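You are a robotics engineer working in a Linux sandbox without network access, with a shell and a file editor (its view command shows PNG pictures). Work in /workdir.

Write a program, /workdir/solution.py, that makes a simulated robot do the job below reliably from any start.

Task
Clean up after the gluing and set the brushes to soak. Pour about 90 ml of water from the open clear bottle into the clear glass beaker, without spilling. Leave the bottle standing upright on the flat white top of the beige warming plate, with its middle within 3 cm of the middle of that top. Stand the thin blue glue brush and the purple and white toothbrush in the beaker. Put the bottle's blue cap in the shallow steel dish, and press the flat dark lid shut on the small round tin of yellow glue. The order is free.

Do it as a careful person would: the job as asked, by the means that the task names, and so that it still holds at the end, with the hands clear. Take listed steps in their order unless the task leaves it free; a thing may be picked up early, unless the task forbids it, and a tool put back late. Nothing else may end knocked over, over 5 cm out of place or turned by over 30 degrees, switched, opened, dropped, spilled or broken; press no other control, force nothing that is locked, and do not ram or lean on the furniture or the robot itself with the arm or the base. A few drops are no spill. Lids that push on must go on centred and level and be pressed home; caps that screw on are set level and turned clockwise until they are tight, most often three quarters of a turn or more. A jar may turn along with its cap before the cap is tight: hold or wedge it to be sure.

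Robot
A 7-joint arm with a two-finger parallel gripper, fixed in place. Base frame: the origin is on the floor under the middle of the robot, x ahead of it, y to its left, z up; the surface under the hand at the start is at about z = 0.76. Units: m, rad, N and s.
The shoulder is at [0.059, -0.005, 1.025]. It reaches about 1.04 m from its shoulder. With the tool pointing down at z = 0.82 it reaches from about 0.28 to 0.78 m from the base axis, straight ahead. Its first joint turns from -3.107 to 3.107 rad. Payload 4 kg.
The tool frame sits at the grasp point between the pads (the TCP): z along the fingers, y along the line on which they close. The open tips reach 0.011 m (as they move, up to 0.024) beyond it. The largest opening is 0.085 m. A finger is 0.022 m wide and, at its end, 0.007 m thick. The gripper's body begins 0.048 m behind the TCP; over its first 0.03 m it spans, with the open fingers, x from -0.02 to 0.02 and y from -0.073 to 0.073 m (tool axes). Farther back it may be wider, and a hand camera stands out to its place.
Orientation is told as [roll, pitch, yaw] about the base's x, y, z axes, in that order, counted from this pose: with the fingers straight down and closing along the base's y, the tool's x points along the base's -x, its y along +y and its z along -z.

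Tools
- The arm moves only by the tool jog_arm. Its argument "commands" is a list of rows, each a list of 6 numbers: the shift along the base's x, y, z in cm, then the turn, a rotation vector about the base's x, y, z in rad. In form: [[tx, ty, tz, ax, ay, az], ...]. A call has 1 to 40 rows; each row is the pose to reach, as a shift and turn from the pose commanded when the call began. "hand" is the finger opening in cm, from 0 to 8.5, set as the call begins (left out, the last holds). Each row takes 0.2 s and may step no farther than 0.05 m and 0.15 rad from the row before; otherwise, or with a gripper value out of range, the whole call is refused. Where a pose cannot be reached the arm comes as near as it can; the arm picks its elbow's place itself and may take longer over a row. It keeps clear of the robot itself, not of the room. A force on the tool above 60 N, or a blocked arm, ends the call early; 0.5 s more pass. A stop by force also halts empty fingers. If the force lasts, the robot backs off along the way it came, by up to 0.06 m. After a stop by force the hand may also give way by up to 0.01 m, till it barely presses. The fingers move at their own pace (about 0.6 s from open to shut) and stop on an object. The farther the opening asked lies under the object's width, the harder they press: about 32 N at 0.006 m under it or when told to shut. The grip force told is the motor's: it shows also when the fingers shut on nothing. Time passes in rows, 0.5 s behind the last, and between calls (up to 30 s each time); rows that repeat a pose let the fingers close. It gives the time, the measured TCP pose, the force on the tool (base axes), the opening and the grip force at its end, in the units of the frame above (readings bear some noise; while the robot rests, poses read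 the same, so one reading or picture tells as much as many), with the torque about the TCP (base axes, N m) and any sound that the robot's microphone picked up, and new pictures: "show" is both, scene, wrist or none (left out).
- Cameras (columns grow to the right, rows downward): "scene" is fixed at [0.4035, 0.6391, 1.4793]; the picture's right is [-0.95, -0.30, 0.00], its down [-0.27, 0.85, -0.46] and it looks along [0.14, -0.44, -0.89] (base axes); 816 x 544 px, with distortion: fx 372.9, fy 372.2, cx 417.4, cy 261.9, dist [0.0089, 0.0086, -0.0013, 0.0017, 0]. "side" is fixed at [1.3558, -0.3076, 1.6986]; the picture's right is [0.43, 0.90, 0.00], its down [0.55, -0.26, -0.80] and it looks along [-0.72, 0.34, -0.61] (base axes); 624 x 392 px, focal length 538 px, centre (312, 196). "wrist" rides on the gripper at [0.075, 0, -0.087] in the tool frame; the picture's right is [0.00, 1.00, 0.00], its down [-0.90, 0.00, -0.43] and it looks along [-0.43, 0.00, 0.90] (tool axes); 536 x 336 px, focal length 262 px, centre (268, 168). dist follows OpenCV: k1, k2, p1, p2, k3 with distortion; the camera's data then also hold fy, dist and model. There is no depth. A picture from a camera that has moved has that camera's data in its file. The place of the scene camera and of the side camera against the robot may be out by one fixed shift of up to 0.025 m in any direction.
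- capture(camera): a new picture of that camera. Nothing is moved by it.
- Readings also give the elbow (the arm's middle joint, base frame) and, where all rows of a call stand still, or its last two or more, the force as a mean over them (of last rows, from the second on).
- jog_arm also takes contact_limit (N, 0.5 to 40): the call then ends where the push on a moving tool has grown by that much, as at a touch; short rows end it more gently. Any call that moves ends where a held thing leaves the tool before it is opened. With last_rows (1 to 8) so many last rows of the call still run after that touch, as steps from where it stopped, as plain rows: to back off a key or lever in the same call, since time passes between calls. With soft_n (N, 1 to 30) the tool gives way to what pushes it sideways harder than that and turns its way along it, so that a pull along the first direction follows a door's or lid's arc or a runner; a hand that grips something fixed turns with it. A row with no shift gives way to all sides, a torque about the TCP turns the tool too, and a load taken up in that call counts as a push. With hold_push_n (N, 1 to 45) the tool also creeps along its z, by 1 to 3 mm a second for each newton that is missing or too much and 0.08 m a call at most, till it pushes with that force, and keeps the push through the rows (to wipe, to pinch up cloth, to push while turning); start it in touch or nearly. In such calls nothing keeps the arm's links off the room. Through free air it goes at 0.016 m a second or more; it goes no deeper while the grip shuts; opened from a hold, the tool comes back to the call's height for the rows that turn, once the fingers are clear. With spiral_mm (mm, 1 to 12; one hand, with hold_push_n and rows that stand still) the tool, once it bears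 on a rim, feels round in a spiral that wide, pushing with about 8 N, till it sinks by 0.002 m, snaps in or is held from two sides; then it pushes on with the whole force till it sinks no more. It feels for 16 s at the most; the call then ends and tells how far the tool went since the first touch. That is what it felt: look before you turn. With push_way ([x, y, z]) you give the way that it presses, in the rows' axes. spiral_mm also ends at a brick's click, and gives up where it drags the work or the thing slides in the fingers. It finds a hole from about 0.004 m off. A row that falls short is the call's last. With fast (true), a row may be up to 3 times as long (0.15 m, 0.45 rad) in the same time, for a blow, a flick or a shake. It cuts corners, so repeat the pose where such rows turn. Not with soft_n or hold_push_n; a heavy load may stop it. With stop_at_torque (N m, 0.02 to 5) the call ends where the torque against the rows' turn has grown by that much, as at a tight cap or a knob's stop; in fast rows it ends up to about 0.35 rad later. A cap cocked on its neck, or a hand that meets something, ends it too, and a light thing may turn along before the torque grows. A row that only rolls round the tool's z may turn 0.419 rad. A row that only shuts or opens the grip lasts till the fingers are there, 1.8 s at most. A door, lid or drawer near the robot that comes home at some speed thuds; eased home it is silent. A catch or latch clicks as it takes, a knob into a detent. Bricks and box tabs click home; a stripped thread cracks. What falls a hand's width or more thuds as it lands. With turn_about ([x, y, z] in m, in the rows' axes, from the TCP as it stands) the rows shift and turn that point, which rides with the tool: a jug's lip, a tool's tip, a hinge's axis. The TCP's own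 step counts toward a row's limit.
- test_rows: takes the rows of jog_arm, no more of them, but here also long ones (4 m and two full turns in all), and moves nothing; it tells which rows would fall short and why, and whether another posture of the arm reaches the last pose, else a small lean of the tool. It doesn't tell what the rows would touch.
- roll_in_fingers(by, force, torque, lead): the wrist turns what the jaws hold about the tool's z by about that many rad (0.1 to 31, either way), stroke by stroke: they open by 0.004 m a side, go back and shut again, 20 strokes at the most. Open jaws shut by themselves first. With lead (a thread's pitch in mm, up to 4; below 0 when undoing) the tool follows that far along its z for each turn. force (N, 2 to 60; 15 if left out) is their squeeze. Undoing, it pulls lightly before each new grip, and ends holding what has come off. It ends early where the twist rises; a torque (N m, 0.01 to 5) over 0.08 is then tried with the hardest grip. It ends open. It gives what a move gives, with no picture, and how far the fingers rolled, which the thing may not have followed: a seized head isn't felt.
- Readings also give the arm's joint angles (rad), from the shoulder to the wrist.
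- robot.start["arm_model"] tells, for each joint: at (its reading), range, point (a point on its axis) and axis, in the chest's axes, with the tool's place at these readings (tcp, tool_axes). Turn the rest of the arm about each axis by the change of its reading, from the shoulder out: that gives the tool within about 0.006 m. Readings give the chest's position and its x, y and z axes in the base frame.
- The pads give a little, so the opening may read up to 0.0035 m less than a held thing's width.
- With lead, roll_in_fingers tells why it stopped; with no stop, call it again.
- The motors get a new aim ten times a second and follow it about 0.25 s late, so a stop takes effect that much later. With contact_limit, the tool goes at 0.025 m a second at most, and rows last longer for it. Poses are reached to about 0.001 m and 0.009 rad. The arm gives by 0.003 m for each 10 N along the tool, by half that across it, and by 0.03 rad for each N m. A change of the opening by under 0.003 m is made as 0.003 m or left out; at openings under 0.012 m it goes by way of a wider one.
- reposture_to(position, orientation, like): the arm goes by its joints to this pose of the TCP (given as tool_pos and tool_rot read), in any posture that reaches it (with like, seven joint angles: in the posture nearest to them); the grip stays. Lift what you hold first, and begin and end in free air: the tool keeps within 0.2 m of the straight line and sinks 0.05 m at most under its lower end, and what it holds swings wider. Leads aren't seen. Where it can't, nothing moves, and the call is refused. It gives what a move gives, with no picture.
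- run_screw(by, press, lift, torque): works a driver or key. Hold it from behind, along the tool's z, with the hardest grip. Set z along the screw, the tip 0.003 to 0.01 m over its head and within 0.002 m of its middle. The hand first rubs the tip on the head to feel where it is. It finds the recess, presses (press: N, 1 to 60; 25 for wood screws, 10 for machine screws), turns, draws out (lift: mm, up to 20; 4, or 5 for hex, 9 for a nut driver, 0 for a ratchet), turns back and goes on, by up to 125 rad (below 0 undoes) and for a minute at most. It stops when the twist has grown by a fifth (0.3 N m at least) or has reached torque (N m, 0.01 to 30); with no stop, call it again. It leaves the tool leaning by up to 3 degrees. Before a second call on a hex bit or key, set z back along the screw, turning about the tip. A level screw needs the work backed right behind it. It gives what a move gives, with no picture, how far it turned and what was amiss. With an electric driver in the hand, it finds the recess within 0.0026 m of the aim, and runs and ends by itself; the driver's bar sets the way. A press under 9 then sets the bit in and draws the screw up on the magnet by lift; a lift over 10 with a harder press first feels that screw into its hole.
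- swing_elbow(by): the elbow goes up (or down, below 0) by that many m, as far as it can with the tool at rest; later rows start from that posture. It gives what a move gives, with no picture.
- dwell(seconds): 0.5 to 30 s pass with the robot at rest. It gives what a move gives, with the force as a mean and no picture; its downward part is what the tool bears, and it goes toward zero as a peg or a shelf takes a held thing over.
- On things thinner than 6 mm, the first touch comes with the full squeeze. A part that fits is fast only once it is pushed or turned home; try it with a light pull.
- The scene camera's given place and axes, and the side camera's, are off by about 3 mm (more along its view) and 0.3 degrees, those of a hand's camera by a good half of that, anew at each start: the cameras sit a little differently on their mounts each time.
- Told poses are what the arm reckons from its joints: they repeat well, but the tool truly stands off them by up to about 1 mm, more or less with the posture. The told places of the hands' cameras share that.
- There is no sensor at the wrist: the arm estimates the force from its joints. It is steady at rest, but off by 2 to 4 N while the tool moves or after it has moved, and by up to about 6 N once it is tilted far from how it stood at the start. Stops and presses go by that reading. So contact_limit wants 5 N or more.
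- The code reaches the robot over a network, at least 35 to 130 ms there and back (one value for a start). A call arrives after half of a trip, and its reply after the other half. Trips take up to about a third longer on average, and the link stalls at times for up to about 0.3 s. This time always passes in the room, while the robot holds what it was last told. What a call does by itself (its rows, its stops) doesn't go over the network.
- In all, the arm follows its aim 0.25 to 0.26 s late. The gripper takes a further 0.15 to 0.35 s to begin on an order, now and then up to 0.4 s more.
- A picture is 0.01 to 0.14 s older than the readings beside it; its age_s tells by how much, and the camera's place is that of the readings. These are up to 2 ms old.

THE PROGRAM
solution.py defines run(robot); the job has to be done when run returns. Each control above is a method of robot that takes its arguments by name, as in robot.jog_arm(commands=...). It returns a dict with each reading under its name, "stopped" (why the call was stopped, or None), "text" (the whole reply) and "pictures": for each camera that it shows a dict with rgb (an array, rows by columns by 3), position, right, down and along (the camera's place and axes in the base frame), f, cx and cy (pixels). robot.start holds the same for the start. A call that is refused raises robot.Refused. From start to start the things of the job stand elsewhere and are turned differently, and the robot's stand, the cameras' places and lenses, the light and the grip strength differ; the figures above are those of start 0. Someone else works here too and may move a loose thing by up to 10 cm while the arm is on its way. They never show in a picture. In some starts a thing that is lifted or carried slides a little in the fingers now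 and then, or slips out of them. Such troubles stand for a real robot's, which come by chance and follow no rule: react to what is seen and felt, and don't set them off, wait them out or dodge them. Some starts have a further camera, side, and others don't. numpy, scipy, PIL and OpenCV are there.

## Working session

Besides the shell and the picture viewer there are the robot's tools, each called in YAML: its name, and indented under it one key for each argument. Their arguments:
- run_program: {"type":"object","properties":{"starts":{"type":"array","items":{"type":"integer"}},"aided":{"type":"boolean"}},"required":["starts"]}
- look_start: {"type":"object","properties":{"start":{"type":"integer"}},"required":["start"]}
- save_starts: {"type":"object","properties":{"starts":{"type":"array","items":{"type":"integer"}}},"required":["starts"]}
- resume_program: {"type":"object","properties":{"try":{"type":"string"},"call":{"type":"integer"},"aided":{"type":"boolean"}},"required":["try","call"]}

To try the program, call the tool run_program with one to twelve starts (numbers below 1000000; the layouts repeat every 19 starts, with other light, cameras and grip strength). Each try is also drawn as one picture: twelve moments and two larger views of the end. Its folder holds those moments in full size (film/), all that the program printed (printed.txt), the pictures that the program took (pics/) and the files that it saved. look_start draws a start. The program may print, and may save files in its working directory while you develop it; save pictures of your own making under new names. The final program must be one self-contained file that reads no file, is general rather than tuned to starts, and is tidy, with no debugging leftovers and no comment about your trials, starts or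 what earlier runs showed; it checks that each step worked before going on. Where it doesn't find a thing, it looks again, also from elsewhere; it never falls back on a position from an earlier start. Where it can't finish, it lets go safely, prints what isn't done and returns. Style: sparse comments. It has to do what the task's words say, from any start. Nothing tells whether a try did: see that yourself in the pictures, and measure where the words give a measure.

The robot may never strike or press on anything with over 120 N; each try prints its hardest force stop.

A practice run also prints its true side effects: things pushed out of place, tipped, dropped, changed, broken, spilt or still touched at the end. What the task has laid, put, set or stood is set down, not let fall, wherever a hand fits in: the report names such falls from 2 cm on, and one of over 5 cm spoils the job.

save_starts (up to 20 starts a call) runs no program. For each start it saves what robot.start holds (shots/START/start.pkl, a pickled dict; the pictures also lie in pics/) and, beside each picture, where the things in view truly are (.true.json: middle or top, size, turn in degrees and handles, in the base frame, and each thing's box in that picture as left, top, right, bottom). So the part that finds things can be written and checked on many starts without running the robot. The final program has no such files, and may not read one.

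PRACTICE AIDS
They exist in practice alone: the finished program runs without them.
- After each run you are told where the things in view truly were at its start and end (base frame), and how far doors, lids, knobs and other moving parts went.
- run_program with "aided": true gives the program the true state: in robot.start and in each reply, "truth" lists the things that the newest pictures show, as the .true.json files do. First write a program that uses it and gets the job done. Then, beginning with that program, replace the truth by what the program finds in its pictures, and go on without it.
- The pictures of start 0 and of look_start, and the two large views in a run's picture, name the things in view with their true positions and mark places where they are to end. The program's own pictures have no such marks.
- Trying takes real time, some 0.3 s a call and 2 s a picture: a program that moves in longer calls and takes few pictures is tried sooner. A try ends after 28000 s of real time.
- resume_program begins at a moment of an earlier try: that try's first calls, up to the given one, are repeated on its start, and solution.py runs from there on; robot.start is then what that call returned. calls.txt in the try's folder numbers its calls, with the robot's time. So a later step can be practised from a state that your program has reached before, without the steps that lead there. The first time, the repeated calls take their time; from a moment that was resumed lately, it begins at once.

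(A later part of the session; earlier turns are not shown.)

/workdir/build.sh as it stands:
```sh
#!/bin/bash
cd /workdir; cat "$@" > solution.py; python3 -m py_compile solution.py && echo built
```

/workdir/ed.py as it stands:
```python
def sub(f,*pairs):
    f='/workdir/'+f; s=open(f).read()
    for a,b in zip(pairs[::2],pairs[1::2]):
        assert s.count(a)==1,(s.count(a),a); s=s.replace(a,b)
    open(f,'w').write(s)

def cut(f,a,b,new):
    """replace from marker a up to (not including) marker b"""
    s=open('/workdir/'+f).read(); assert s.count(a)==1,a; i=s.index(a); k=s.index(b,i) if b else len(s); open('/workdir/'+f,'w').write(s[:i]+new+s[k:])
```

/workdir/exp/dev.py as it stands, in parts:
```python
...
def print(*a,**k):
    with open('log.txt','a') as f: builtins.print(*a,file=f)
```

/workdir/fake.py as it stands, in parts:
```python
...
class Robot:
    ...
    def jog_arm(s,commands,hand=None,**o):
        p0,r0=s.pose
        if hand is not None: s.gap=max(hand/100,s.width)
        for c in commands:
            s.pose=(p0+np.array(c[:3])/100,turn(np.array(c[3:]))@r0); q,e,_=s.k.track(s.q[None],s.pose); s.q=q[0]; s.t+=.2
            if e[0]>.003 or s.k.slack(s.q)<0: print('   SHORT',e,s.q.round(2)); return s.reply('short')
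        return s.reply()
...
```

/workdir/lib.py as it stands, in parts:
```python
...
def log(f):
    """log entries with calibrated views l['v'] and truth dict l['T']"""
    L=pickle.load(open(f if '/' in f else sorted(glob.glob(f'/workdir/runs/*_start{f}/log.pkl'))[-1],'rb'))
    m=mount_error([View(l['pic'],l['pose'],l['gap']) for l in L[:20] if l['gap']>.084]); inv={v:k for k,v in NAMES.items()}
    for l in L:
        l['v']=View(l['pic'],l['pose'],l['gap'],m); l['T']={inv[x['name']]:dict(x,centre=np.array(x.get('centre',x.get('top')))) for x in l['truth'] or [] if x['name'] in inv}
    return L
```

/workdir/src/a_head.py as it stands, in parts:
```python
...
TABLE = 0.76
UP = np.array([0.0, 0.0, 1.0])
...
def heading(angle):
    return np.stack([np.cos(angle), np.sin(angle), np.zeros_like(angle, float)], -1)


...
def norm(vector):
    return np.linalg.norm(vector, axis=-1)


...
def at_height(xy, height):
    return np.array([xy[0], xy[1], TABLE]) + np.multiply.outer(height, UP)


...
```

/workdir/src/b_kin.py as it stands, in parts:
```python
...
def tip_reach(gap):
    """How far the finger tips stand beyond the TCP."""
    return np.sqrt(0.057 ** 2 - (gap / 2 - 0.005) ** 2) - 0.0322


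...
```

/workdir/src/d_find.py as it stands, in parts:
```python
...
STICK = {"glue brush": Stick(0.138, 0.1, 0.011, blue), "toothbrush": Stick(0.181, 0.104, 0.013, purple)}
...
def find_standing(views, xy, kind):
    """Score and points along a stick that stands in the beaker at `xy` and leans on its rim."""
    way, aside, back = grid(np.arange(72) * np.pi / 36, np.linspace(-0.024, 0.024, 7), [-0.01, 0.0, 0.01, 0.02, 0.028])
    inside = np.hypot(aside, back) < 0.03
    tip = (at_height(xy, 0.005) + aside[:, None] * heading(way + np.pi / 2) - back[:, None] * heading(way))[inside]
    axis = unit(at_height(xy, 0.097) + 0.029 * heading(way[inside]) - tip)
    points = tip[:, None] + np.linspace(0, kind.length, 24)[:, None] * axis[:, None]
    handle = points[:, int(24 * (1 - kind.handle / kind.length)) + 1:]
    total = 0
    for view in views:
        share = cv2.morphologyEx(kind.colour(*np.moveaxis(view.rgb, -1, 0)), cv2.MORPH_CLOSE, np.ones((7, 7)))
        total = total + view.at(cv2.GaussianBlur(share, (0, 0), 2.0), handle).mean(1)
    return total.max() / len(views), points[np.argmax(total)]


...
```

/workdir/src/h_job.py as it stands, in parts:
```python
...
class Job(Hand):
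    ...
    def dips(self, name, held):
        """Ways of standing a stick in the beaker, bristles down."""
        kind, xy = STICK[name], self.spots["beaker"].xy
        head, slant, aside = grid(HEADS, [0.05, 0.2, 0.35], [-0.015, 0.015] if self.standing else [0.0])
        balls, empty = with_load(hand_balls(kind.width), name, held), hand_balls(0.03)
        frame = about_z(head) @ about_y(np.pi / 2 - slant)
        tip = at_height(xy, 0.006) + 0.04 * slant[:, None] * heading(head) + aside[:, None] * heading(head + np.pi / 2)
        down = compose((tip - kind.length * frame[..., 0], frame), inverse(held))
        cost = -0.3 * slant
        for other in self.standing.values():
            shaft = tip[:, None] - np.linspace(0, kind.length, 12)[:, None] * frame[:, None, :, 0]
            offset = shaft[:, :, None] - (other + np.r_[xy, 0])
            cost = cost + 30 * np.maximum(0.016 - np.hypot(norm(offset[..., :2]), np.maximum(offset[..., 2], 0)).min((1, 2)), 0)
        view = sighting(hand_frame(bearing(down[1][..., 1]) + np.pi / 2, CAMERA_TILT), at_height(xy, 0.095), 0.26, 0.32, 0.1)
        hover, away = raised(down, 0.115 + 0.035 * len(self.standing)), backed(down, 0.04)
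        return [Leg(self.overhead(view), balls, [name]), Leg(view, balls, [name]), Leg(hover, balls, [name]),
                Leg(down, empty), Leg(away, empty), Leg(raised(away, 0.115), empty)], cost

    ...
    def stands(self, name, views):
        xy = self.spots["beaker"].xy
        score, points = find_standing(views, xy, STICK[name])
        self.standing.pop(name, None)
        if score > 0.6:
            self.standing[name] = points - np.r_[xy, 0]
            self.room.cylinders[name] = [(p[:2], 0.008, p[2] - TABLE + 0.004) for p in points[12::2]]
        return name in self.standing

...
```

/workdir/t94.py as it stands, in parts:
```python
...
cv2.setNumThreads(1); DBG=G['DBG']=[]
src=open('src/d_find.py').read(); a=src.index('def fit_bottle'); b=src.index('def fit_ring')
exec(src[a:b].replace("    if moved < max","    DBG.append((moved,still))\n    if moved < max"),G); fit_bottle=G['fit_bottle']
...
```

```bash
cd /workdir && cat src/e_arm.py && sed -n 225,275p runs/026_start71004/calls.txt | tr '\n' ';' && cat runs/026_start71004/printed.txt
```

```text
# ---------------------------------------------------------------- moving

Leg = namedtuple("Leg", "pose balls skip", defaults=[()])
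TRAVEL_HEIGHT = 0.31
IMPOSSIBLE = -9.0


class Arm:
    def __init__(self, robot):
        self.robot, self.last = robot, robot.start
        self.kin, self.room = Kinematics(robot.start), Room()
        self.room.cylinders["arm"] = [(self.kin.shoulder[:2], 0.06, self.kin.shoulder[2] - TABLE + 0.06)]
        self.pose, self.heard = self.measured(), ""

    def measured(self):
        frame = Rotation.from_euler("xyz", self.last["tool_rot"]).as_matrix() @ TOOL_DOWN
        return np.array(self.last["tool_pos"], float), frame

    @property
    def joints(self):
        return np.array(self.last["joint angles"], float)

    @property
    def gap(self):
        return self.last["finger_gap"]

    def follow(self, poses, **options):
        """Returns False if the arm stopped or fell short."""
        for i in range(0, len(poses), 40):
            part = poses[i:i + 40]
            rows = [np.r_[100 * (p - self.pose[0]), turn_of(r @ self.pose[1].T)].tolist() for p, r in part]
            self.last = self.robot.jog_arm(commands=rows, **options)
            self.heard += self.last["text"].partition("heard:")[2].partition("\n")[0]
            if self.last["stopped"] or "out of reach" in self.last["text"]:
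                self.pose = self.measured()
                return False
            self.pose = part[-1]
        return True

    def attempt(self, *poses, step=0.035, angle=0.1, **options):
        path = route([self.pose, *poses], step, angle)[1:]
        return self.follow(path + path[-1:], **options)

    def go(self, *poses, **options):
        if not self.attempt(*poses, **options):
            raise Failed("the arm was stopped on its way")
        real = self.measured()
        if norm(real[0] - self.pose[0]) > 0.0018 or norm(turn_of(real[1] @ self.pose[1].T)) > 0.015:
            self.pose = real

    def grip(self, gap):
        self.follow([self.pose] * 6, hand=100 * float(np.clip(gap, 0, 0.085)))

    def reposture(self, pose, q):
        rot = Rotation.from_matrix(pose[1] @ TOOL_DOWN).as_euler("xyz")
        try:
            self.last = self.robot.reposture_to(position=pose[0].tolist(), orientation=rot.tolist(), like=q.tolist())
        except self.robot.Refused:
            return False
        self.pose = self.measured()
        if self.last["stopped"]:
            raise Failed("the arm was stopped on its way")
        arrived = norm(self.pose[0] - pose[0]) < 0.004
        if arrived:
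            self.pose = pose
        return arrived

    def overhead(self, pose):
        """A pose high above this one, drawn in as far as the arm's reach needs."""
        place = pose[0] + np.maximum(TABLE + TRAVEL_HEIGHT - pose[0][..., 2:], 0) * UP
        wrist = place - self.kin.lengths[2] * pose[1][..., 2] - self.kin.shoulder
        most = np.sqrt(np.maximum((self.kin.lengths[:2].sum() - 0.04) ** 2 - wrist[..., 2] ** 2, 0))
        return place - np.maximum(norm(wrist[..., :2]) - most, 0)[..., None] * heading(bearing(wrist)), pose[1]

    def rehearse(self, q, path):
        """Follows the path in thought. Returns the least room left to the joints' limits and to the arm's links."""
        slack, clear = np.full(len(q), 1.0), np.full(len(q), 1.0)
        for pose in path:
            before = q
            q, error, points = self.kin.track(q, pose, 2)
            lost = (error > 0.002) | (np.abs(q - before).max(1) > 0.5)
            slack = np.minimum(slack, np.where(lost, -1, self.kin.slack(q)))
            clear = np.minimum(clear, self.room.arm_clearance(points))
        return slack, clear

    def ways(self, legs, cost, from_here=False):
        """Candidates for which all legs can be moved, best first, each as (index, poses, first posture, score)."""
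        if from_here:
            legs = [legs[0]._replace(pose=self.pose)] + legs
        clear = np.full(len(cost), 1.0)
        for before, leg in zip(legs, legs[1:]):
            alive = np.flatnonzero(clear > 0)
            for pose in line(take(before.pose, alive), take(leg.pose, alive), 0.02, 0.15) if len(alive) else ():
                clear[alive] = np.minimum(clear[alive], self.room.hand_clearance(pose, leg.balls, leg.skip))
        merit = np.interp(clear, [0.0, 0.007, 0.025], [0.0, 0.45, 0.75]) - cost
        free = np.array([i for i in np.argsort(-merit) if clear[i] > 0], int)
        for part in np.split(free, np.arange(300, len(free), 300)) if len(free) else ():
            index, swivel = grid(part, [0.0] if from_here else [0.0, -0.35, 0.35, -0.7, 0.7])
            poses = [take(leg.pose, index) for leg in legs]
            q = np.tile(self.joints, (len(index), 1)) if from_here else self.kin.posture(poses[0], swivel)
            slack, links = self.rehearse(q, route(poses))
            score = merit[index] + np.minimum(slack, 0.4) + 6 * np.minimum(links, 0.04) - 0.08 * np.abs(swivel)
            good = np.array([i for i in np.argsort(-score) if slack[i] > 0.08 and links[i] > 0], int)
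            for i in good[np.sort(np.unique(index[good], return_index=True)[1])][:30]:
                yield index[i], [take(pose, i) for pose in poses[from_here:]], q[i], score[i]

    def ease(self, legs, cost, leads_on=lambda index: True):
        return next((score for index, _, _, score in self.ways(legs, cost) if leads_on(index)), IMPOSSIBLE)

    def possible(self, *plan):
        return self.ease(*plan) > IMPOSSIBLE

    def set_out(self, legs, cost, leads_on=lambda index: True, steady=False):
        """Goes to the first leg of the best candidate, in a straight line if `steady`. Returns its index and its poses."""
        for index, poses, q, _ in self.ways(legs, cost, steady):
            if not leads_on(index):
                continue
            if steady:
                self.go(poses[0], step=0.025)
                return index, poses
            if self.reposture(poses[0], q):
                slack, links = self.rehearse(self.joints[None], route(poses))
                if slack[0] > 0.04 and links[0] > -0.005:
                    return index, poses
        raise NoWay("the arm finds no free way")
225 435.0 s jog_arm;226 436.3 s jog_arm;227 438.3 s jog_arm;228 440.8 s reposture_to;229 442.0 s jog_arm;230 442.1 s capture;231 445.7 s jog_arm;232 447.1 s jog_arm;233 451.2 s jog_arm;234 452.8 s jog_arm;235 456.2 s jog_arm;236 457.5 s jog_arm;237 459.7 s reposture_to;238 462.6 s jog_arm;239 463.8 s jog_arm;240 466.6 s jog_arm;241 468.8 s jog_arm;242 470.5 s jog_arm;243 472.7 s jog_arm;244 475.7 s jog_arm;245 476.9 s reposture_to;246 478.9 s jog_arm;247 479.0 s capture;248 482.0 s jog_arm;249 483.2 s jog_arm;250 486.3 s jog_arm;251 488.5 s jog_arm;252 489.7 s jog_arm;253 491.0 s jog_arm;254 493.0 s jog_arm;255 495.4 s reposture_to;256 496.7 s jog_arm;257 496.8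 s capture;258 500.3 s jog_arm;259 501.8 s jog_arm;260 507.8 s jog_arm;261 510.2 s jog_arm;262 511.7 s jog_arm;263 513.3 s jog_arm;264 516.7 s jog_arm;265 518.0 s jog_arm;266 524.2 s reposture_to;267 524.3 s capture;268 526.0 s jog_arm;269 526.1 s capture;270 529.7 s reposture_to;271 529.8 s capture;272 531.5 s jog_arm;273 531.6 s capture;274 535.0 s reposture_to;275 535.1 s capture;stand the toothbrush in the beaker: the toothbrush doesn't go into the beaker
The job is done.
```

```bash
cd /workdir && PYTHONPATH=. python3 - <<'E'
from ed import *
sub('src/d_find.py','[-0.01, 0.0, 0.01, 0.02, 0.028])','np.linspace(-0.026, 0.028, 10))')
sub('src/h_job.py','if score > 0.6:\n            self.standing','if score > 0.55:\n            self.standing')
E
cat > solution.py <<'E'
import numpy as np, cv2
def run(robot):
    def show(r, tag):
        print(tag, np.round(r["tool_pos"], 4), np.round(r["tool_rot"], 2), np.round(r["force"], 2), np.round(r["wrist_torque"], 2), r["finger_gap"], r.get("stopped"))
    show(robot.start, "start")
    robot.capture(camera="wrist"); robot.capture(camera="scene")
    rows = [[0, 0, -0.4 * i, 0, 0, 0] for i in range(1, 26)]
    r = robot.jog_arm(commands=rows + rows[-1:], contact_limit=6, show="both")
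    show(r, "first"); print(r["text"])
    z = robot.start["tool_pos"][2] - 0.1
    for k in range(3):
        n = int((r["tool_pos"][2] - z) / 0.004)
        if n < 2: break
        r = robot.jog_arm(commands=[[0, 0, -0.4 * i, 0, 0, 0] for i in range(1, n + 1)], contact_limit=6, show="both")
        show(r, "again"); print(r["text"][:300])
E
```

```text
(no output)
```

resume_program:
  try: "027_start72000"
  call: 268
  aided: true

```text
start 72000: the program ran to its end; ended at 529 s after 6 calls; force stops 0; side effects: toothbrush is still touched; picture: runs/028_start72000/film.png
truly, at the start (base frame, m): rinse bottle middle [0.326, 0.062, 0.828], turned -62.0 degrees; lab beaker middle [0.33, 0.221, 0.807], turned -178.0 degrees; warming plate top [0.597, -0.28, 0.834], turned -90.0 degrees; glue brush middle [0.765, 0.251, 0.766], turned -132.0 degrees; toothbrush middle [0.39, 0.29, 0.765], turned 0.0 degrees; cap middle [0.53, 0.27, 0.773], turned -90.0 degrees; screw dish middle [0.443, 0.049, 0.774], turned 9.0 degrees; tin of ultraviolet glue middle [0.766, -0.011, 0.77], turned 38.0 degrees; alcohol dish middle [0.66, 0.23, 0.844], slid to -0.0 (shut 0.0, open 0.007); cell charger plug middle [0.318, -0.05, 0.865], turned 90.0 degrees; glue tin lid middle [0.55, 0.04, 0.764], turned -90.0 degrees; alcohol dispenser middle [0.66, 0.23, 0.797], turned -90.0 degrees; tool pot middle [0.655, 0.038, 0.809], turned -90.0 degrees; black wiping cloth middle [0.445, 0.402, 0.772], its own corners [[0.383, 0.43, 0.764], [0.394, 0.379, 0.782], [0.488, 0.369, 0.791], [0.51, 0.393, 0.76]], 36% lying open; cell charger cord middle [0.403, -0.069, 0.775]; white glue crumb middle [0.535, 0.414, 0.761], turned -90.0 degrees
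truly, at the end (base frame, m): rinse bottle middle [0.596, -0.281, 0.902], turned -14.0 degrees; lab beaker middle [0.33, 0.221, 0.808], turned -178.0 degrees; warming plate top [0.597, -0.28, 0.834], turned -90.0 degrees; glue brush middle [0.322, 0.226, 0.825], turned -61.0 degrees; toothbrush middle [0.33, 0.241, 0.944], turned 132.0 degrees; cap middle [0.442, 0.049, 0.782], turned 166.0 degrees; screw dish middle [0.443, 0.049, 0.774], turned 9.0 degrees; tin of ultraviolet glue middle [0.769, -0.007, 0.77], turned 38.0 degrees; cell charger plug middle [0.318, -0.05, 0.865], turned 90.0 degrees; black wiping cloth middle [0.445, 0.402, 0.772], its own corners [[0.383, 0.43, 0.764], [0.394, 0.379, 0.782], [0.488, 0.369, 0.791], [0.51, 0.393, 0.76]], 36% lying open; alcohol dish middle [0.66, 0.23, 0.844], slid to -0.0 (shut 0.0, open 0.007); white glue crumb middle [0.535, 0.414, 0.761], turned -90.0 degrees; cell charger cord middle [0.403, -0.069, 0.775]; alcohol dispenser middle [0.66, 0.23, 0.797], turned -90.0 degrees; tool pot middle [0.655, 0.038, 0.809], turned -90.0 degrees; blue back cover middle [0.635, 0.451, 0.761], turned 178.0 degrees
truly, parts that move: alcohol dish slides from 0 (shut) to 7 (open) mm: -0 at the start, -0 to -0 on the way, -0 at the end; cell charger key slides from 0 (shut) to 2 (open) mm: -0 at the start, -0 to -0 on the way, -0 at the end; ultraviolet box lid turns from 0 (shut) to 100 (open) degrees: -0 at the start, -0 to -0 on the way, -0 at the end; warming plate dial turns from -90 (shut) to 90 (open) degrees: -90 at the start, -90 to -90 on the way, -90 at the end; screen cleaner spray trigger turns from 0 (shut) to 20 (open) degrees: -0 at the start, -0 to -0 on the way, -0 at the end
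2.35] [-0.1  2.3  1.6] [-0.02 -0.15  0.62] 0.0136 None
first [0.3503 0.222  1.0029] [-0.02 -1.52  2.38] [0.4 2.5 3.9] [-0.06 -0.36  0.54] 0.0136 stopped in row 6: the force on the tool changed by as much as was asked; the commanded pose now lies on the row's line, as far along as the tool got
t: 525.6
tool_pos: [0.3503, 0.222, 1.0029]
tool_rot: [-0.018, -1.522, 2.376]
force: [0.4, 2.5, 3.9]
wrist_torque: [-0.06, -0.36, 0.54]
finger_gap: 0.0136
finger_force: 33.0
joint angles: [-0.531, 1.222, -1.011, 1.611, -0.386, 1.475, -1.033]
elbow: [0.395, -0.206, 1.1739]
joints allow a turn about the tool's z of: [2.618, -5.411]
chest position: [-0.0001, 0.0001, 1.0249]
chest axes: [[1.0, 0.0, 0.0], [0.0, 1.0, 0.0], [0.0, 0.0, 1.0]]
stopped in row 6: the force on the tool changed by as much as was asked; the commanded pose now lies on the row's line, as far along as the tool got
again [0.3503 0.2218 1.0029] [-0.01 -1.52  2.37] [0.5 1.3 3.7] [-0.01 -0.31  0.51] 0.0136 stopped in row 2: the force on the tool changed by as much as was asked; the commanded pose now lies on the row's line, as far along as the tool got
t: 526.8
tool_pos: [0.3503, 0.2218, 1.0029]
tool_rot: [-0.007, -1.522, 2.365]
force: [0.5, 1.3, 3.7]
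wrist_torque: [-0.01, -0.31, 0.51]
finger_gap: 0.0136
finger_force: 32.9
joint angles: [-0.531, 1.22, -1.007, 1.611, -0.387, 1.475, -1.031]
elbow: [0.3949, -0.206, 1.1751]
joints allow a turn about t
again [0.3501 0.2218 1.0029] [ 0.   -1.52  2.36] [-0.4  2.1  3.5] [0.06 0.17 0.36] 0.0136 stopped in row 2: the force on the tool changed by as much as was asked; the commanded pose now lies on the row's line, as far along as the tool got
t: 527.8
tool_pos: [0.3501, 0.2218, 1.0029]
tool_rot: [0.003, -1.522, 2.355]
force: [-0.4, 2.1, 3.5]
wrist_torque: [0.06, 0.17, 0.36]
finger_gap: 0.0136
finger_force: 32.3
joint angles: [-0.529, 1.218, -1.004, 1.611, -0.389, 1.477, -1.03]
elbow: [0.395, -0.2048, 1.1749]
joints allow a turn about the
again [0.35   0.2217 1.0027] [-0.06 -1.52  2.42] [1.1 2.3 3.9] [-0.02 -0.23  0.57] 0.0136 stopped in row 2: the force on the tool changed by as much as was asked; the commanded pose now lies on the row's line, as far along as the tool got
t: 528.9
tool_pos: [0.35, 0.2217, 1.0027]
tool_rot: [-0.059, -1.525, 2.419]
force: [1.1, 2.3, 3.9]
wrist_torque: [-0.02, -0.23, 0.57]
finger_gap: 0.0136
finger_force: 32.7
joint angles: [-0.529, 1.22, -1.002, 1.611, -0.391, 1.478, -1.025]
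elbow: [0.395, -0.2048, 1.1749]
joints allow a turn about the
```

```bash
cd /workdir && ls runs/028_start72000/pics | tail; cat runs/028_start72000/printed.txt | head -3; python3 - <<'E'
import glob,cv2,numpy as np
f=sorted(glob.glob('runs/028_start72000/pics/*wrist.png'))[-2]; g=sorted(glob.glob('runs/028_start72000/pics/*scene.png'))[-1]
a=cv2.resize(cv2.imread(f),None,fx=1.6,fy=1.6,interpolation=cv2.INTER_CUBIC); b=cv2.imread(g)
b=cv2.resize(b,(int(b.shape[1]*a.shape[0]/b.shape[0]),a.shape[0]))
cv2.imwrite('v/s.jpg',np.hstack([a,b]))
E
```

```text
312_wrist.json
312_wrist.png
313_scene.json
313_scene.png
313_wrist.json
313_wrist.png
314_scene.json
314_scene.png
314_wrist.json
314_wrist.png
start [0.35   0.2218 1.0193] [ 0.01 -1.52  2.35] [-0.1  2.3  1.6] [-0.02 -0.15  0.62] 0.0136 None
first [0.3503 0.222  1.0029] [-0.02 -1.52  2.38] [0.4 2.5 3.9] [-0.06 -0.36  0.54] 0.0136 stopped in row 6: the force on the tool changed by as much as was asked; the commanded pose now lies on the row's line, as far along as the tool got
t: 525.6
```

View /workdir/v/s.jpg

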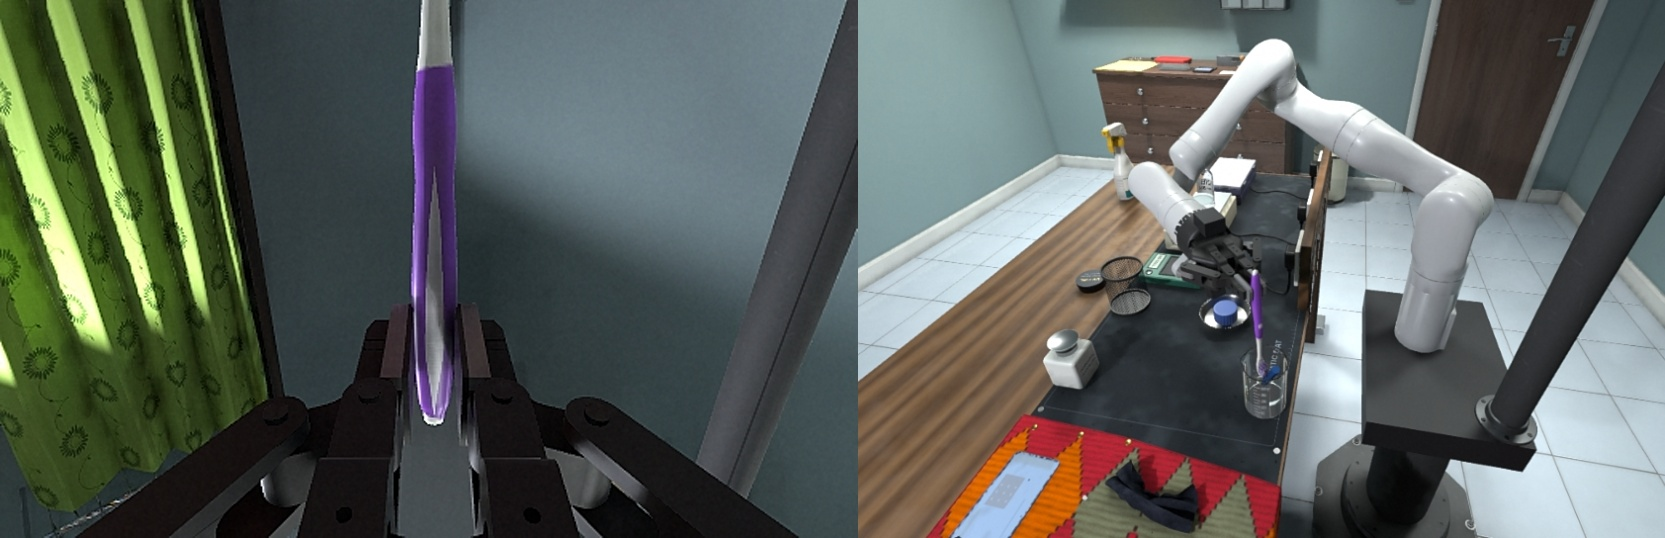

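View /workdir/runs/028_start72000/film.png

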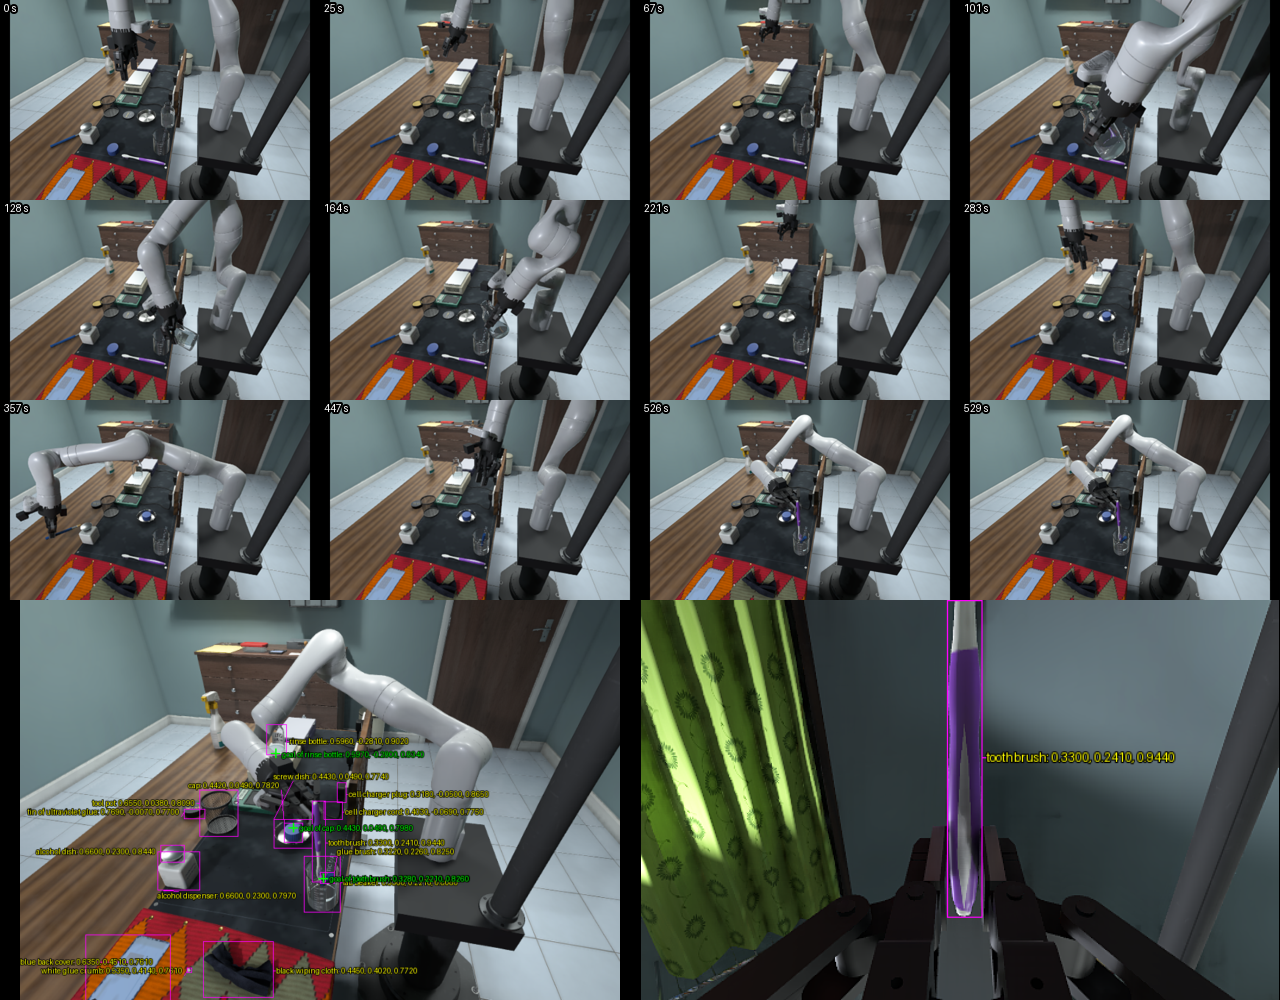

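```bash
cd /workdir && ./build.sh src/[a-z]_*.py >/dev/null && cat > t98.py <<'E'
from lib import *
import glob
for f in sorted(glob.glob('runs/0[12][0-9]_*/log.pkl')):
    if int(f[5:8])<14: continue
    try: L=log(f)
    except Exception as e: continue
    txt=''
    for name in STICK:
        last=None
        for l in L:
            if name not in l['T']: continue
            c=l['T'][name]['centre']; p,R=l['pose']; loc=(c-p)@R
            if l['gap']>.02: 
                if c[2]<.775 and l['gap']>.08 and norm(loc)<.3: last=(R,c,l['T'][name])
            elif norm(loc)<.1 and last is not None:
                up=last[0].T@UP   # table normal in the tool frame at the grasp
                lean=np.arctan2(up[0],-up[2])
                tip=tip_reach(STICK[name].width); low=.0012+tip*np.cos(lean)+.011*abs(np.sin(lean))
                off=loc@up+low-(last[1][2]-TABLE)   # height of the middle over where it lay
                d=np.cross(up,[0,1,0]); along=abs(loc@d)
                txt+=f' | {name[:5]} lean {lean:+.2f} arm {along:.3f} sag {-1000*off:5.1f}mm = {np.degrees(-off/along):4.1f}deg y {1000*loc[1]:+.1f}'
                last=None
    print(f[5:-8],txt)
E
python3 t98.py
```

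```text
014_start114  | glue  lean -0.00 arm 0.043 sag  -0.5mm = -0.7deg y +0.1 | tooth lean +0.30 arm 0.061 sag   2.8mm =  2.6deg y -0.2
014_start115  | glue  lean +0.75 arm 0.068 sag  -0.2mm = -0.1deg y +0.1 | tooth lean +0.45 arm 0.076 sag  -0.2mm = -0.2deg y +0.2
014_start116  | glue  lean +0.00 arm 0.057 sag   1.7mm =  1.7deg y +0.4 | tooth lean +0.00 arm 0.056 sag  -0.4mm = -0.4deg y -0.5
014_start117  | glue  lean +0.30 arm 0.051 sag  -0.3mm = -0.3deg y +0.5 | tooth lean +0.45 arm 0.063 sag  -1.2mm = -1.1deg y -0.8
014_start118  | glue  lean +0.45 arm 0.052 sag  -0.3mm = -0.3deg y -0.7 | tooth lean +0.75 arm 0.083 sag   0.9mm =  0.6deg y -0.7
014_start119  | glue  lean +0.45 arm 0.052 sag  -0.2mm = -0.2deg y -0.2 | tooth lean +0.00 arm 0.057 sag   2.3mm =  2.4deg y +0.2
014_start120  | glue  lean +0.60 arm 0.064 sag  -0.5mm = -0.5deg y +0.1 | tooth lean +0.45 arm 0.061 sag   0.4mm =  0.4deg y +0.5
014_start121  | glue  lean +0.45 arm 0.053 sag  -0.5mm = -0.5deg y +1.1 | tooth lean -0.00 arm 0.042 sag  -0.7mm = -0.9deg y +0.7
015_start122 
015_start124 
015_start125 
016_start123  | glue  lean +0.15 arm 0.050 sag  -0.3mm = -0.4deg y -0.3 | tooth lean +0.00 arm 0.057 sag  -0.3mm = -0.3deg y -0.1
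016_start126  | glue  lean +0.45 arm 0.052 sag   0.5mm =  0.6deg y +0.5 | tooth lean +0.60 arm 0.078 sag   0.7mm =  0.5deg y -0.4
016_start127  | glue  lean +0.45 arm 0.051 sag   0.2mm =  0.3deg y -0.8 | tooth lean +0.45 arm 0.062 sag   0.5mm =  0.4deg y +0.5
016_start128  | glue  lean +0.75 arm 0.068 sag   0.6mm =  0.5deg y +0.0 | tooth lean +0.30 arm 0.061 sag  -0.2mm = -0.2deg y -0.2
016_start129  | glue  lean +0.45 arm 0.051 sag   0.2mm =  0.3deg y -0.7 | tooth lean +0.60 arm 0.078 sag   0.1mm =  0.1deg y -0.4
016_start130  | glue  lean +0.45 arm 0.053 sag   2.7mm =  2.9deg y +0.9 | tooth lean +0.75 arm 0.081 sag  -0.2mm = -0.1deg y +0.0
016_start131  | glue  lean +0.60 arm 0.054 sag  -0.8mm = -0.8deg y +0.1 | tooth lean +0.45 arm 0.060 sag   0.4mm =  0.4deg y +0.5
016_start132  | glue  lean +0.45 arm 0.053 sag  -1.2mm = -1.3deg y -0.4 | tooth lean +0.45 arm 0.062 sag  -0.3mm = -0.3deg y -0.2
016_start134  | glue  lean +0.75 arm 0.070 sag  -1.3mm = -1.0deg y -1.2 | tooth lean +0.45 arm 0.076 sag  -0.2mm = -0.1deg y +0.3
016_start138  | glue  lean +0.45 arm 0.052 sag  -0.1mm = -0.1deg y -1.2 | tooth lean +0.00 arm 0.056 sag  -0.4mm = -0.4deg y -0.4
017_start50000  | glue  lean +0.30 arm 0.050 sag   2.3mm =  2.7deg y -0.7 | tooth lean +0.00 arm 0.058 sag  -0.1mm = -0.1deg y -0.7
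017_start50001  | glue  lean +0.45 arm 0.052 sag  -0.0mm = -0.0deg y -0.4 | tooth lean +0.60 arm 0.077 sag   0.0mm =  0.0deg y -0.4
017_start50002  | glue  lean +0.45 arm 0.053 sag  -1.0mm = -1.1deg y +0.4 | tooth lean +0.45 arm 0.060 sag  -0.6mm = -0.6deg y -0.1
017_start50003  | glue  lean +0.75 arm 0.069 sag   0.9mm =  0.7deg y -0.9 | tooth lean +0.15 arm 0.058 sag  -0.6mm = -0.6deg y +0.3
017_start50004  | glue  lean +0.45 arm 0.051 sag  -0.6mm = -0.6deg y -1.2 | tooth lean +0.60 arm 0.077 sag   1.1mm =  0.8deg y -0.9
017_start50005  | glue  lean +0.15 arm 0.051 sag  -0.1mm = -0.1deg y -0.5 | tooth lean +0.75 arm 0.080 sag   0.5mm =  0.3deg y -0.2
017_start50006  | glue  lean +0.60 arm 0.054 sag   3.0mm =  3.2deg y +0.2 | tooth lean +0.45 arm 0.063 sag  -0.2mm = -0.1deg y -0.2
017_start50007  | glue  lean +0.45 arm 0.052 sag  -0.0mm = -0.0deg y +0.3 | tooth lean +0.45 arm 0.062 sag  -0.4mm = -0.4deg y -0.4
017_start50008  | glue  lean +0.00 arm 0.042 sag  -0.2mm = -0.3deg y +0.0 | tooth lean +0.30 arm 0.060 sag  -0.6mm = -0.6deg y -0.4
017_start50009  | glue  lean +0.75 arm 0.069 sag   1.2mm =  1.0deg y -0.2 | tooth lean +0.45 arm 0.076 sag   3.0mm =  2.3deg y +0.2
017_start50010  | glue  lean +0.00 arm 0.058 sag   0.4mm =  0.4deg y +0.4 | tooth lean +0.00 arm 0.058 sag  -0.7mm = -0.7deg y +0.1
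017_start50011  | glue  lean +0.30 arm 0.050 sag  -1.0mm = -1.1deg y -0.7 | tooth lean +0.45 arm 0.061 sag  -1.3mm = -1.3deg y -0.3
020_start60001  | glue  lean +0.45 arm 0.063 sag  -0.4mm = -0.4deg y +0.5 | tooth lean +0.45 arm 0.061 sag   4.5mm =  4.3deg y +0.3
020_start60009  | glue  lean +0.45 arm 0.052 sag   0.6mm =  0.7deg y +0.8 | tooth lean +0.00 arm 0.041 sag   0.0mm =  0.0deg y +0.0
020_start61000  | glue  lean +0.45 arm 0.052 sag  -0.6mm = -0.7deg y -0.7 | tooth lean +0.75 arm 0.079 sag   0.3mm =  0.2deg y -0.7
020_start61001  | glue  lean +0.15 arm 0.061 sag   0.3mm =  0.3deg y -0.6 | tooth lean +0.00 arm 0.059 sag  -0.9mm = -0.8deg y +0.0
020_start61002  | glue  lean +0.45 arm 0.053 sag   0.4mm =  0.4deg y -0.8 | tooth lean +0.60 arm 0.078 sag   1.7mm =  1.3deg y +0.6
020_start61003  | glue  lean +0.45 arm 0.052 sag  -1.1mm = -1.2deg y +0.9 | tooth lean +0.45 arm 0.061 sag   0.1mm =  0.1deg y +0.4
020_start61004  | glue  lean +0.75 arm 0.067 sag  -0.4mm = -0.4deg y -0.4 | tooth lean +0.15 arm 0.059 sag  -0.4mm = -0.4deg y -0.1
020_start61005  | glue  lean +0.30 arm 0.050 sag   1.3mm =  1.5deg y -0.9 | tooth lean +0.75 arm 0.083 sag   0.8mm =  0.6deg y -0.3
020_start61006  | glue  lean +0.45 arm 0.052 sag   0.2mm =  0.2deg y +0.6 | tooth lean +0.75 arm 0.080 sag   0.0mm =  0.0deg y +0.9
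020_start61007  | glue  lean +0.60 arm 0.054 sag   2.6mm =  2.8deg y +0.1 | tooth lean +0.45 arm 0.063 sag   2.4mm =  2.2deg y +0.4
020_start61008  | glue  lean +0.45 arm 0.052 sag  -0.8mm = -0.9deg y -1.0 | tooth lean +0.45 arm 0.062 sag   0.0mm =  0.0deg y +0.6
020_start61009  | glue  lean -0.00 arm 0.042 sag   0.3mm =  0.4deg y +0.1 | tooth lean +0.30 arm 0.059 sag  -0.5mm = -0.5deg y +0.0
021_start61002  | glue  lean +0.45 arm 0.052 sag   3.3mm =  3.7deg y -0.7 | tooth lean +0.60 arm 0.077 sag   5.4mm =  4.0deg y -0.1
021_start61006  | glue  lean +0.45 arm 0.053 sag  -0.2mm = -0.3deg y +0.5 | tooth lean +0.75 arm 0.081 sag  -0.4mm = -0.3deg y +0.1
021_start62000  | glue  lean +0.30 arm 0.050 sag   0.2mm =  0.3deg y -0.5 | tooth lean +0.45 arm 0.061 sag  -0.3mm = -0.3deg y -0.2
021_start62001  | glue  lean +0.45 arm 0.051 sag  -0.7mm = -0.8deg y -0.5 | tooth lean +0.75 arm 0.079 sag  -0.2mm = -0.1deg y +0.1
021_start62002  | glue  lean +0.45 arm 0.052 sag   0.6mm =  0.7deg y -0.7 | tooth lean +0.00 arm 0.040 sag  -0.2mm = -0.3deg y -0.5
021_start62003  | glue  lean +0.60 arm 0.048 sag   0.5mm =  0.6deg y -0.4 | tooth lean +0.45 arm 0.062 sag   2.2mm =  2.1deg y +1.1
021_start62004  | glue  lean +0.45 arm 0.051 sag  -0.1mm = -0.1deg y -0.4 | tooth lean -0.00 arm 0.040 sag  -0.7mm = -1.0deg y -0.1
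021_start62005  | glue  lean +0.45 arm 0.052 sag  -0.2mm = -0.2deg y -0.6 | tooth lean -0.00 arm 0.058 sag  -0.2mm = -0.2deg y +1.0
021_start62006  | glue  lean +0.15 arm 0.049 sag   1.5mm =  1.8deg y -0.0 | tooth lean -0.01 arm 0.058 sag   4.3mm =  4.3deg y -0.2
021_start62007  | glue  lean +0.45 arm 0.051 sag   0.2mm =  0.3deg y -0.7 | tooth lean +0.75 arm 0.080 sag  -0.3mm = -0.2deg y +0.5
021_start62008  | glue  lean +0.30 arm 0.051 sag  -1.0mm = -1.1deg y +0.1 | tooth lean +0.00 arm 0.058 sag  -0.1mm = -0.1deg y +0.3
021_start62009  | glue  lean +0.45 arm 0.051 sag  -0.8mm = -0.9deg y -0.8 | tooth lean +0.60 arm 0.077 sag   3.3mm =  2.4deg y -0.6
022_start62001  | glue  lean +0.45 arm 0.051 sag  -0.2mm = -0.2deg y +0.5 | tooth lean +0.75 arm 0.081 sag  -0.8mm = -0.6deg y -0.8
022_start62009  | glue  lean +0.45 arm 0.052 sag   0.4mm =  0.5deg y -1.0 | tooth lean +0.60 arm 0.078 sag  -0.3mm = -0.2deg y +0.0
022_start63000  | glue  lean +0.15 arm 0.043 sag  -0.1mm = -0.1deg y +0.0 | tooth lean +0.60 arm 0.076 sag   2.8mm =  2.1deg y -0.3
022_start63001  | glue  lean +0.45 arm 0.052 sag  -0.0mm = -0.0deg y -0.3 | tooth lean +0.75 arm 0.080 sag  -0.4mm = -0.3deg y -0.8
022_start63002  | glue  lean +0.60 arm 0.054 sag   0.0mm =  0.0deg y -0.5 | tooth lean +0.45 arm 0.062 sag  -0.9mm = -0.8deg y +0.1
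022_start63003  | glue  lean +0.45 arm 0.052 sag   0.3mm =  0.3deg y -0.3 | tooth lean +0.45 arm 0.075 sag   4.8mm =  3.7deg y -0.3
022_start63004  | glue  lean +0.00 arm 0.042 sag  -0.3mm = -0.5deg y -0.5 | tooth lean +0.30 arm 0.060 sag   0.1mm =  0.1deg y -0.5
022_start63005  | glue  lean +0.75 arm 0.068 sag   2.6mm =  2.2deg y -0.0 | tooth lean +0.45 arm 0.075 sag   7.0mm =  5.4deg y -0.1
022_start63006  | glue  lean +0.00 arm 0.058 sag   0.1mm =  0.1deg y +0.1 | tooth lean -0.00 arm 0.057 sag   3.2mm =  3.2deg y -0.1
022_start63007  | glue  lean +0.30 arm 0.050 sag   0.3mm =  0.3deg y -0.8 | tooth lean +0.45 arm 0.062 sag   1.9mm =  1.7deg y -0.2
022_start63008  | glue  lean +0.45 arm 0.053 sag   0.3mm =  0.4deg y -0.6 | tooth lean +0.75 arm 0.081 sag  -0.1mm = -0.0deg y +1.2
022_start63009  | glue  lean +0.45 arm 0.052 sag   0.1mm =  0.1deg y -1.7 | tooth lean -0.00 arm 0.041 sag   2.6mm =  3.6deg y -0.5
023_start63010 
023_start63011 
023_start63012 
023_start63013 
024_start63011 
024_start63012 
024_start63013 
024_start63014 
024_start63015 
024_start63016 
```

```bash
cd /workdir && PYTHONPATH=. python3 - <<'E'
from ed import *
sub('src/h_job.py','''        tip = at_height(xy, 0.006) + 0.04 * slant[:, None] * heading(head) + aside[:, None] * heading(head + np.pi / 2)
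''','''        ahead = 0.006 + 0.025 * slant  # a stick that sags in the fingers falls short
        tip = at_height(xy, 0.006) + ahead[:, None] * heading(head) + aside[:, None] * heading(head + np.pi / 2)
''')
E
./build.sh src/[a-z]_*.py; python3 unused.py; python3 -c "import solution"; wc -l solution.py; cp solution.py bak/solution_029.py; cp -r src bak/src_029
```

```text
built
unused local yellow {'r'}
unused local pale {'g'}
unused def run
1793 lines; longest 132
1792 solution.py
```

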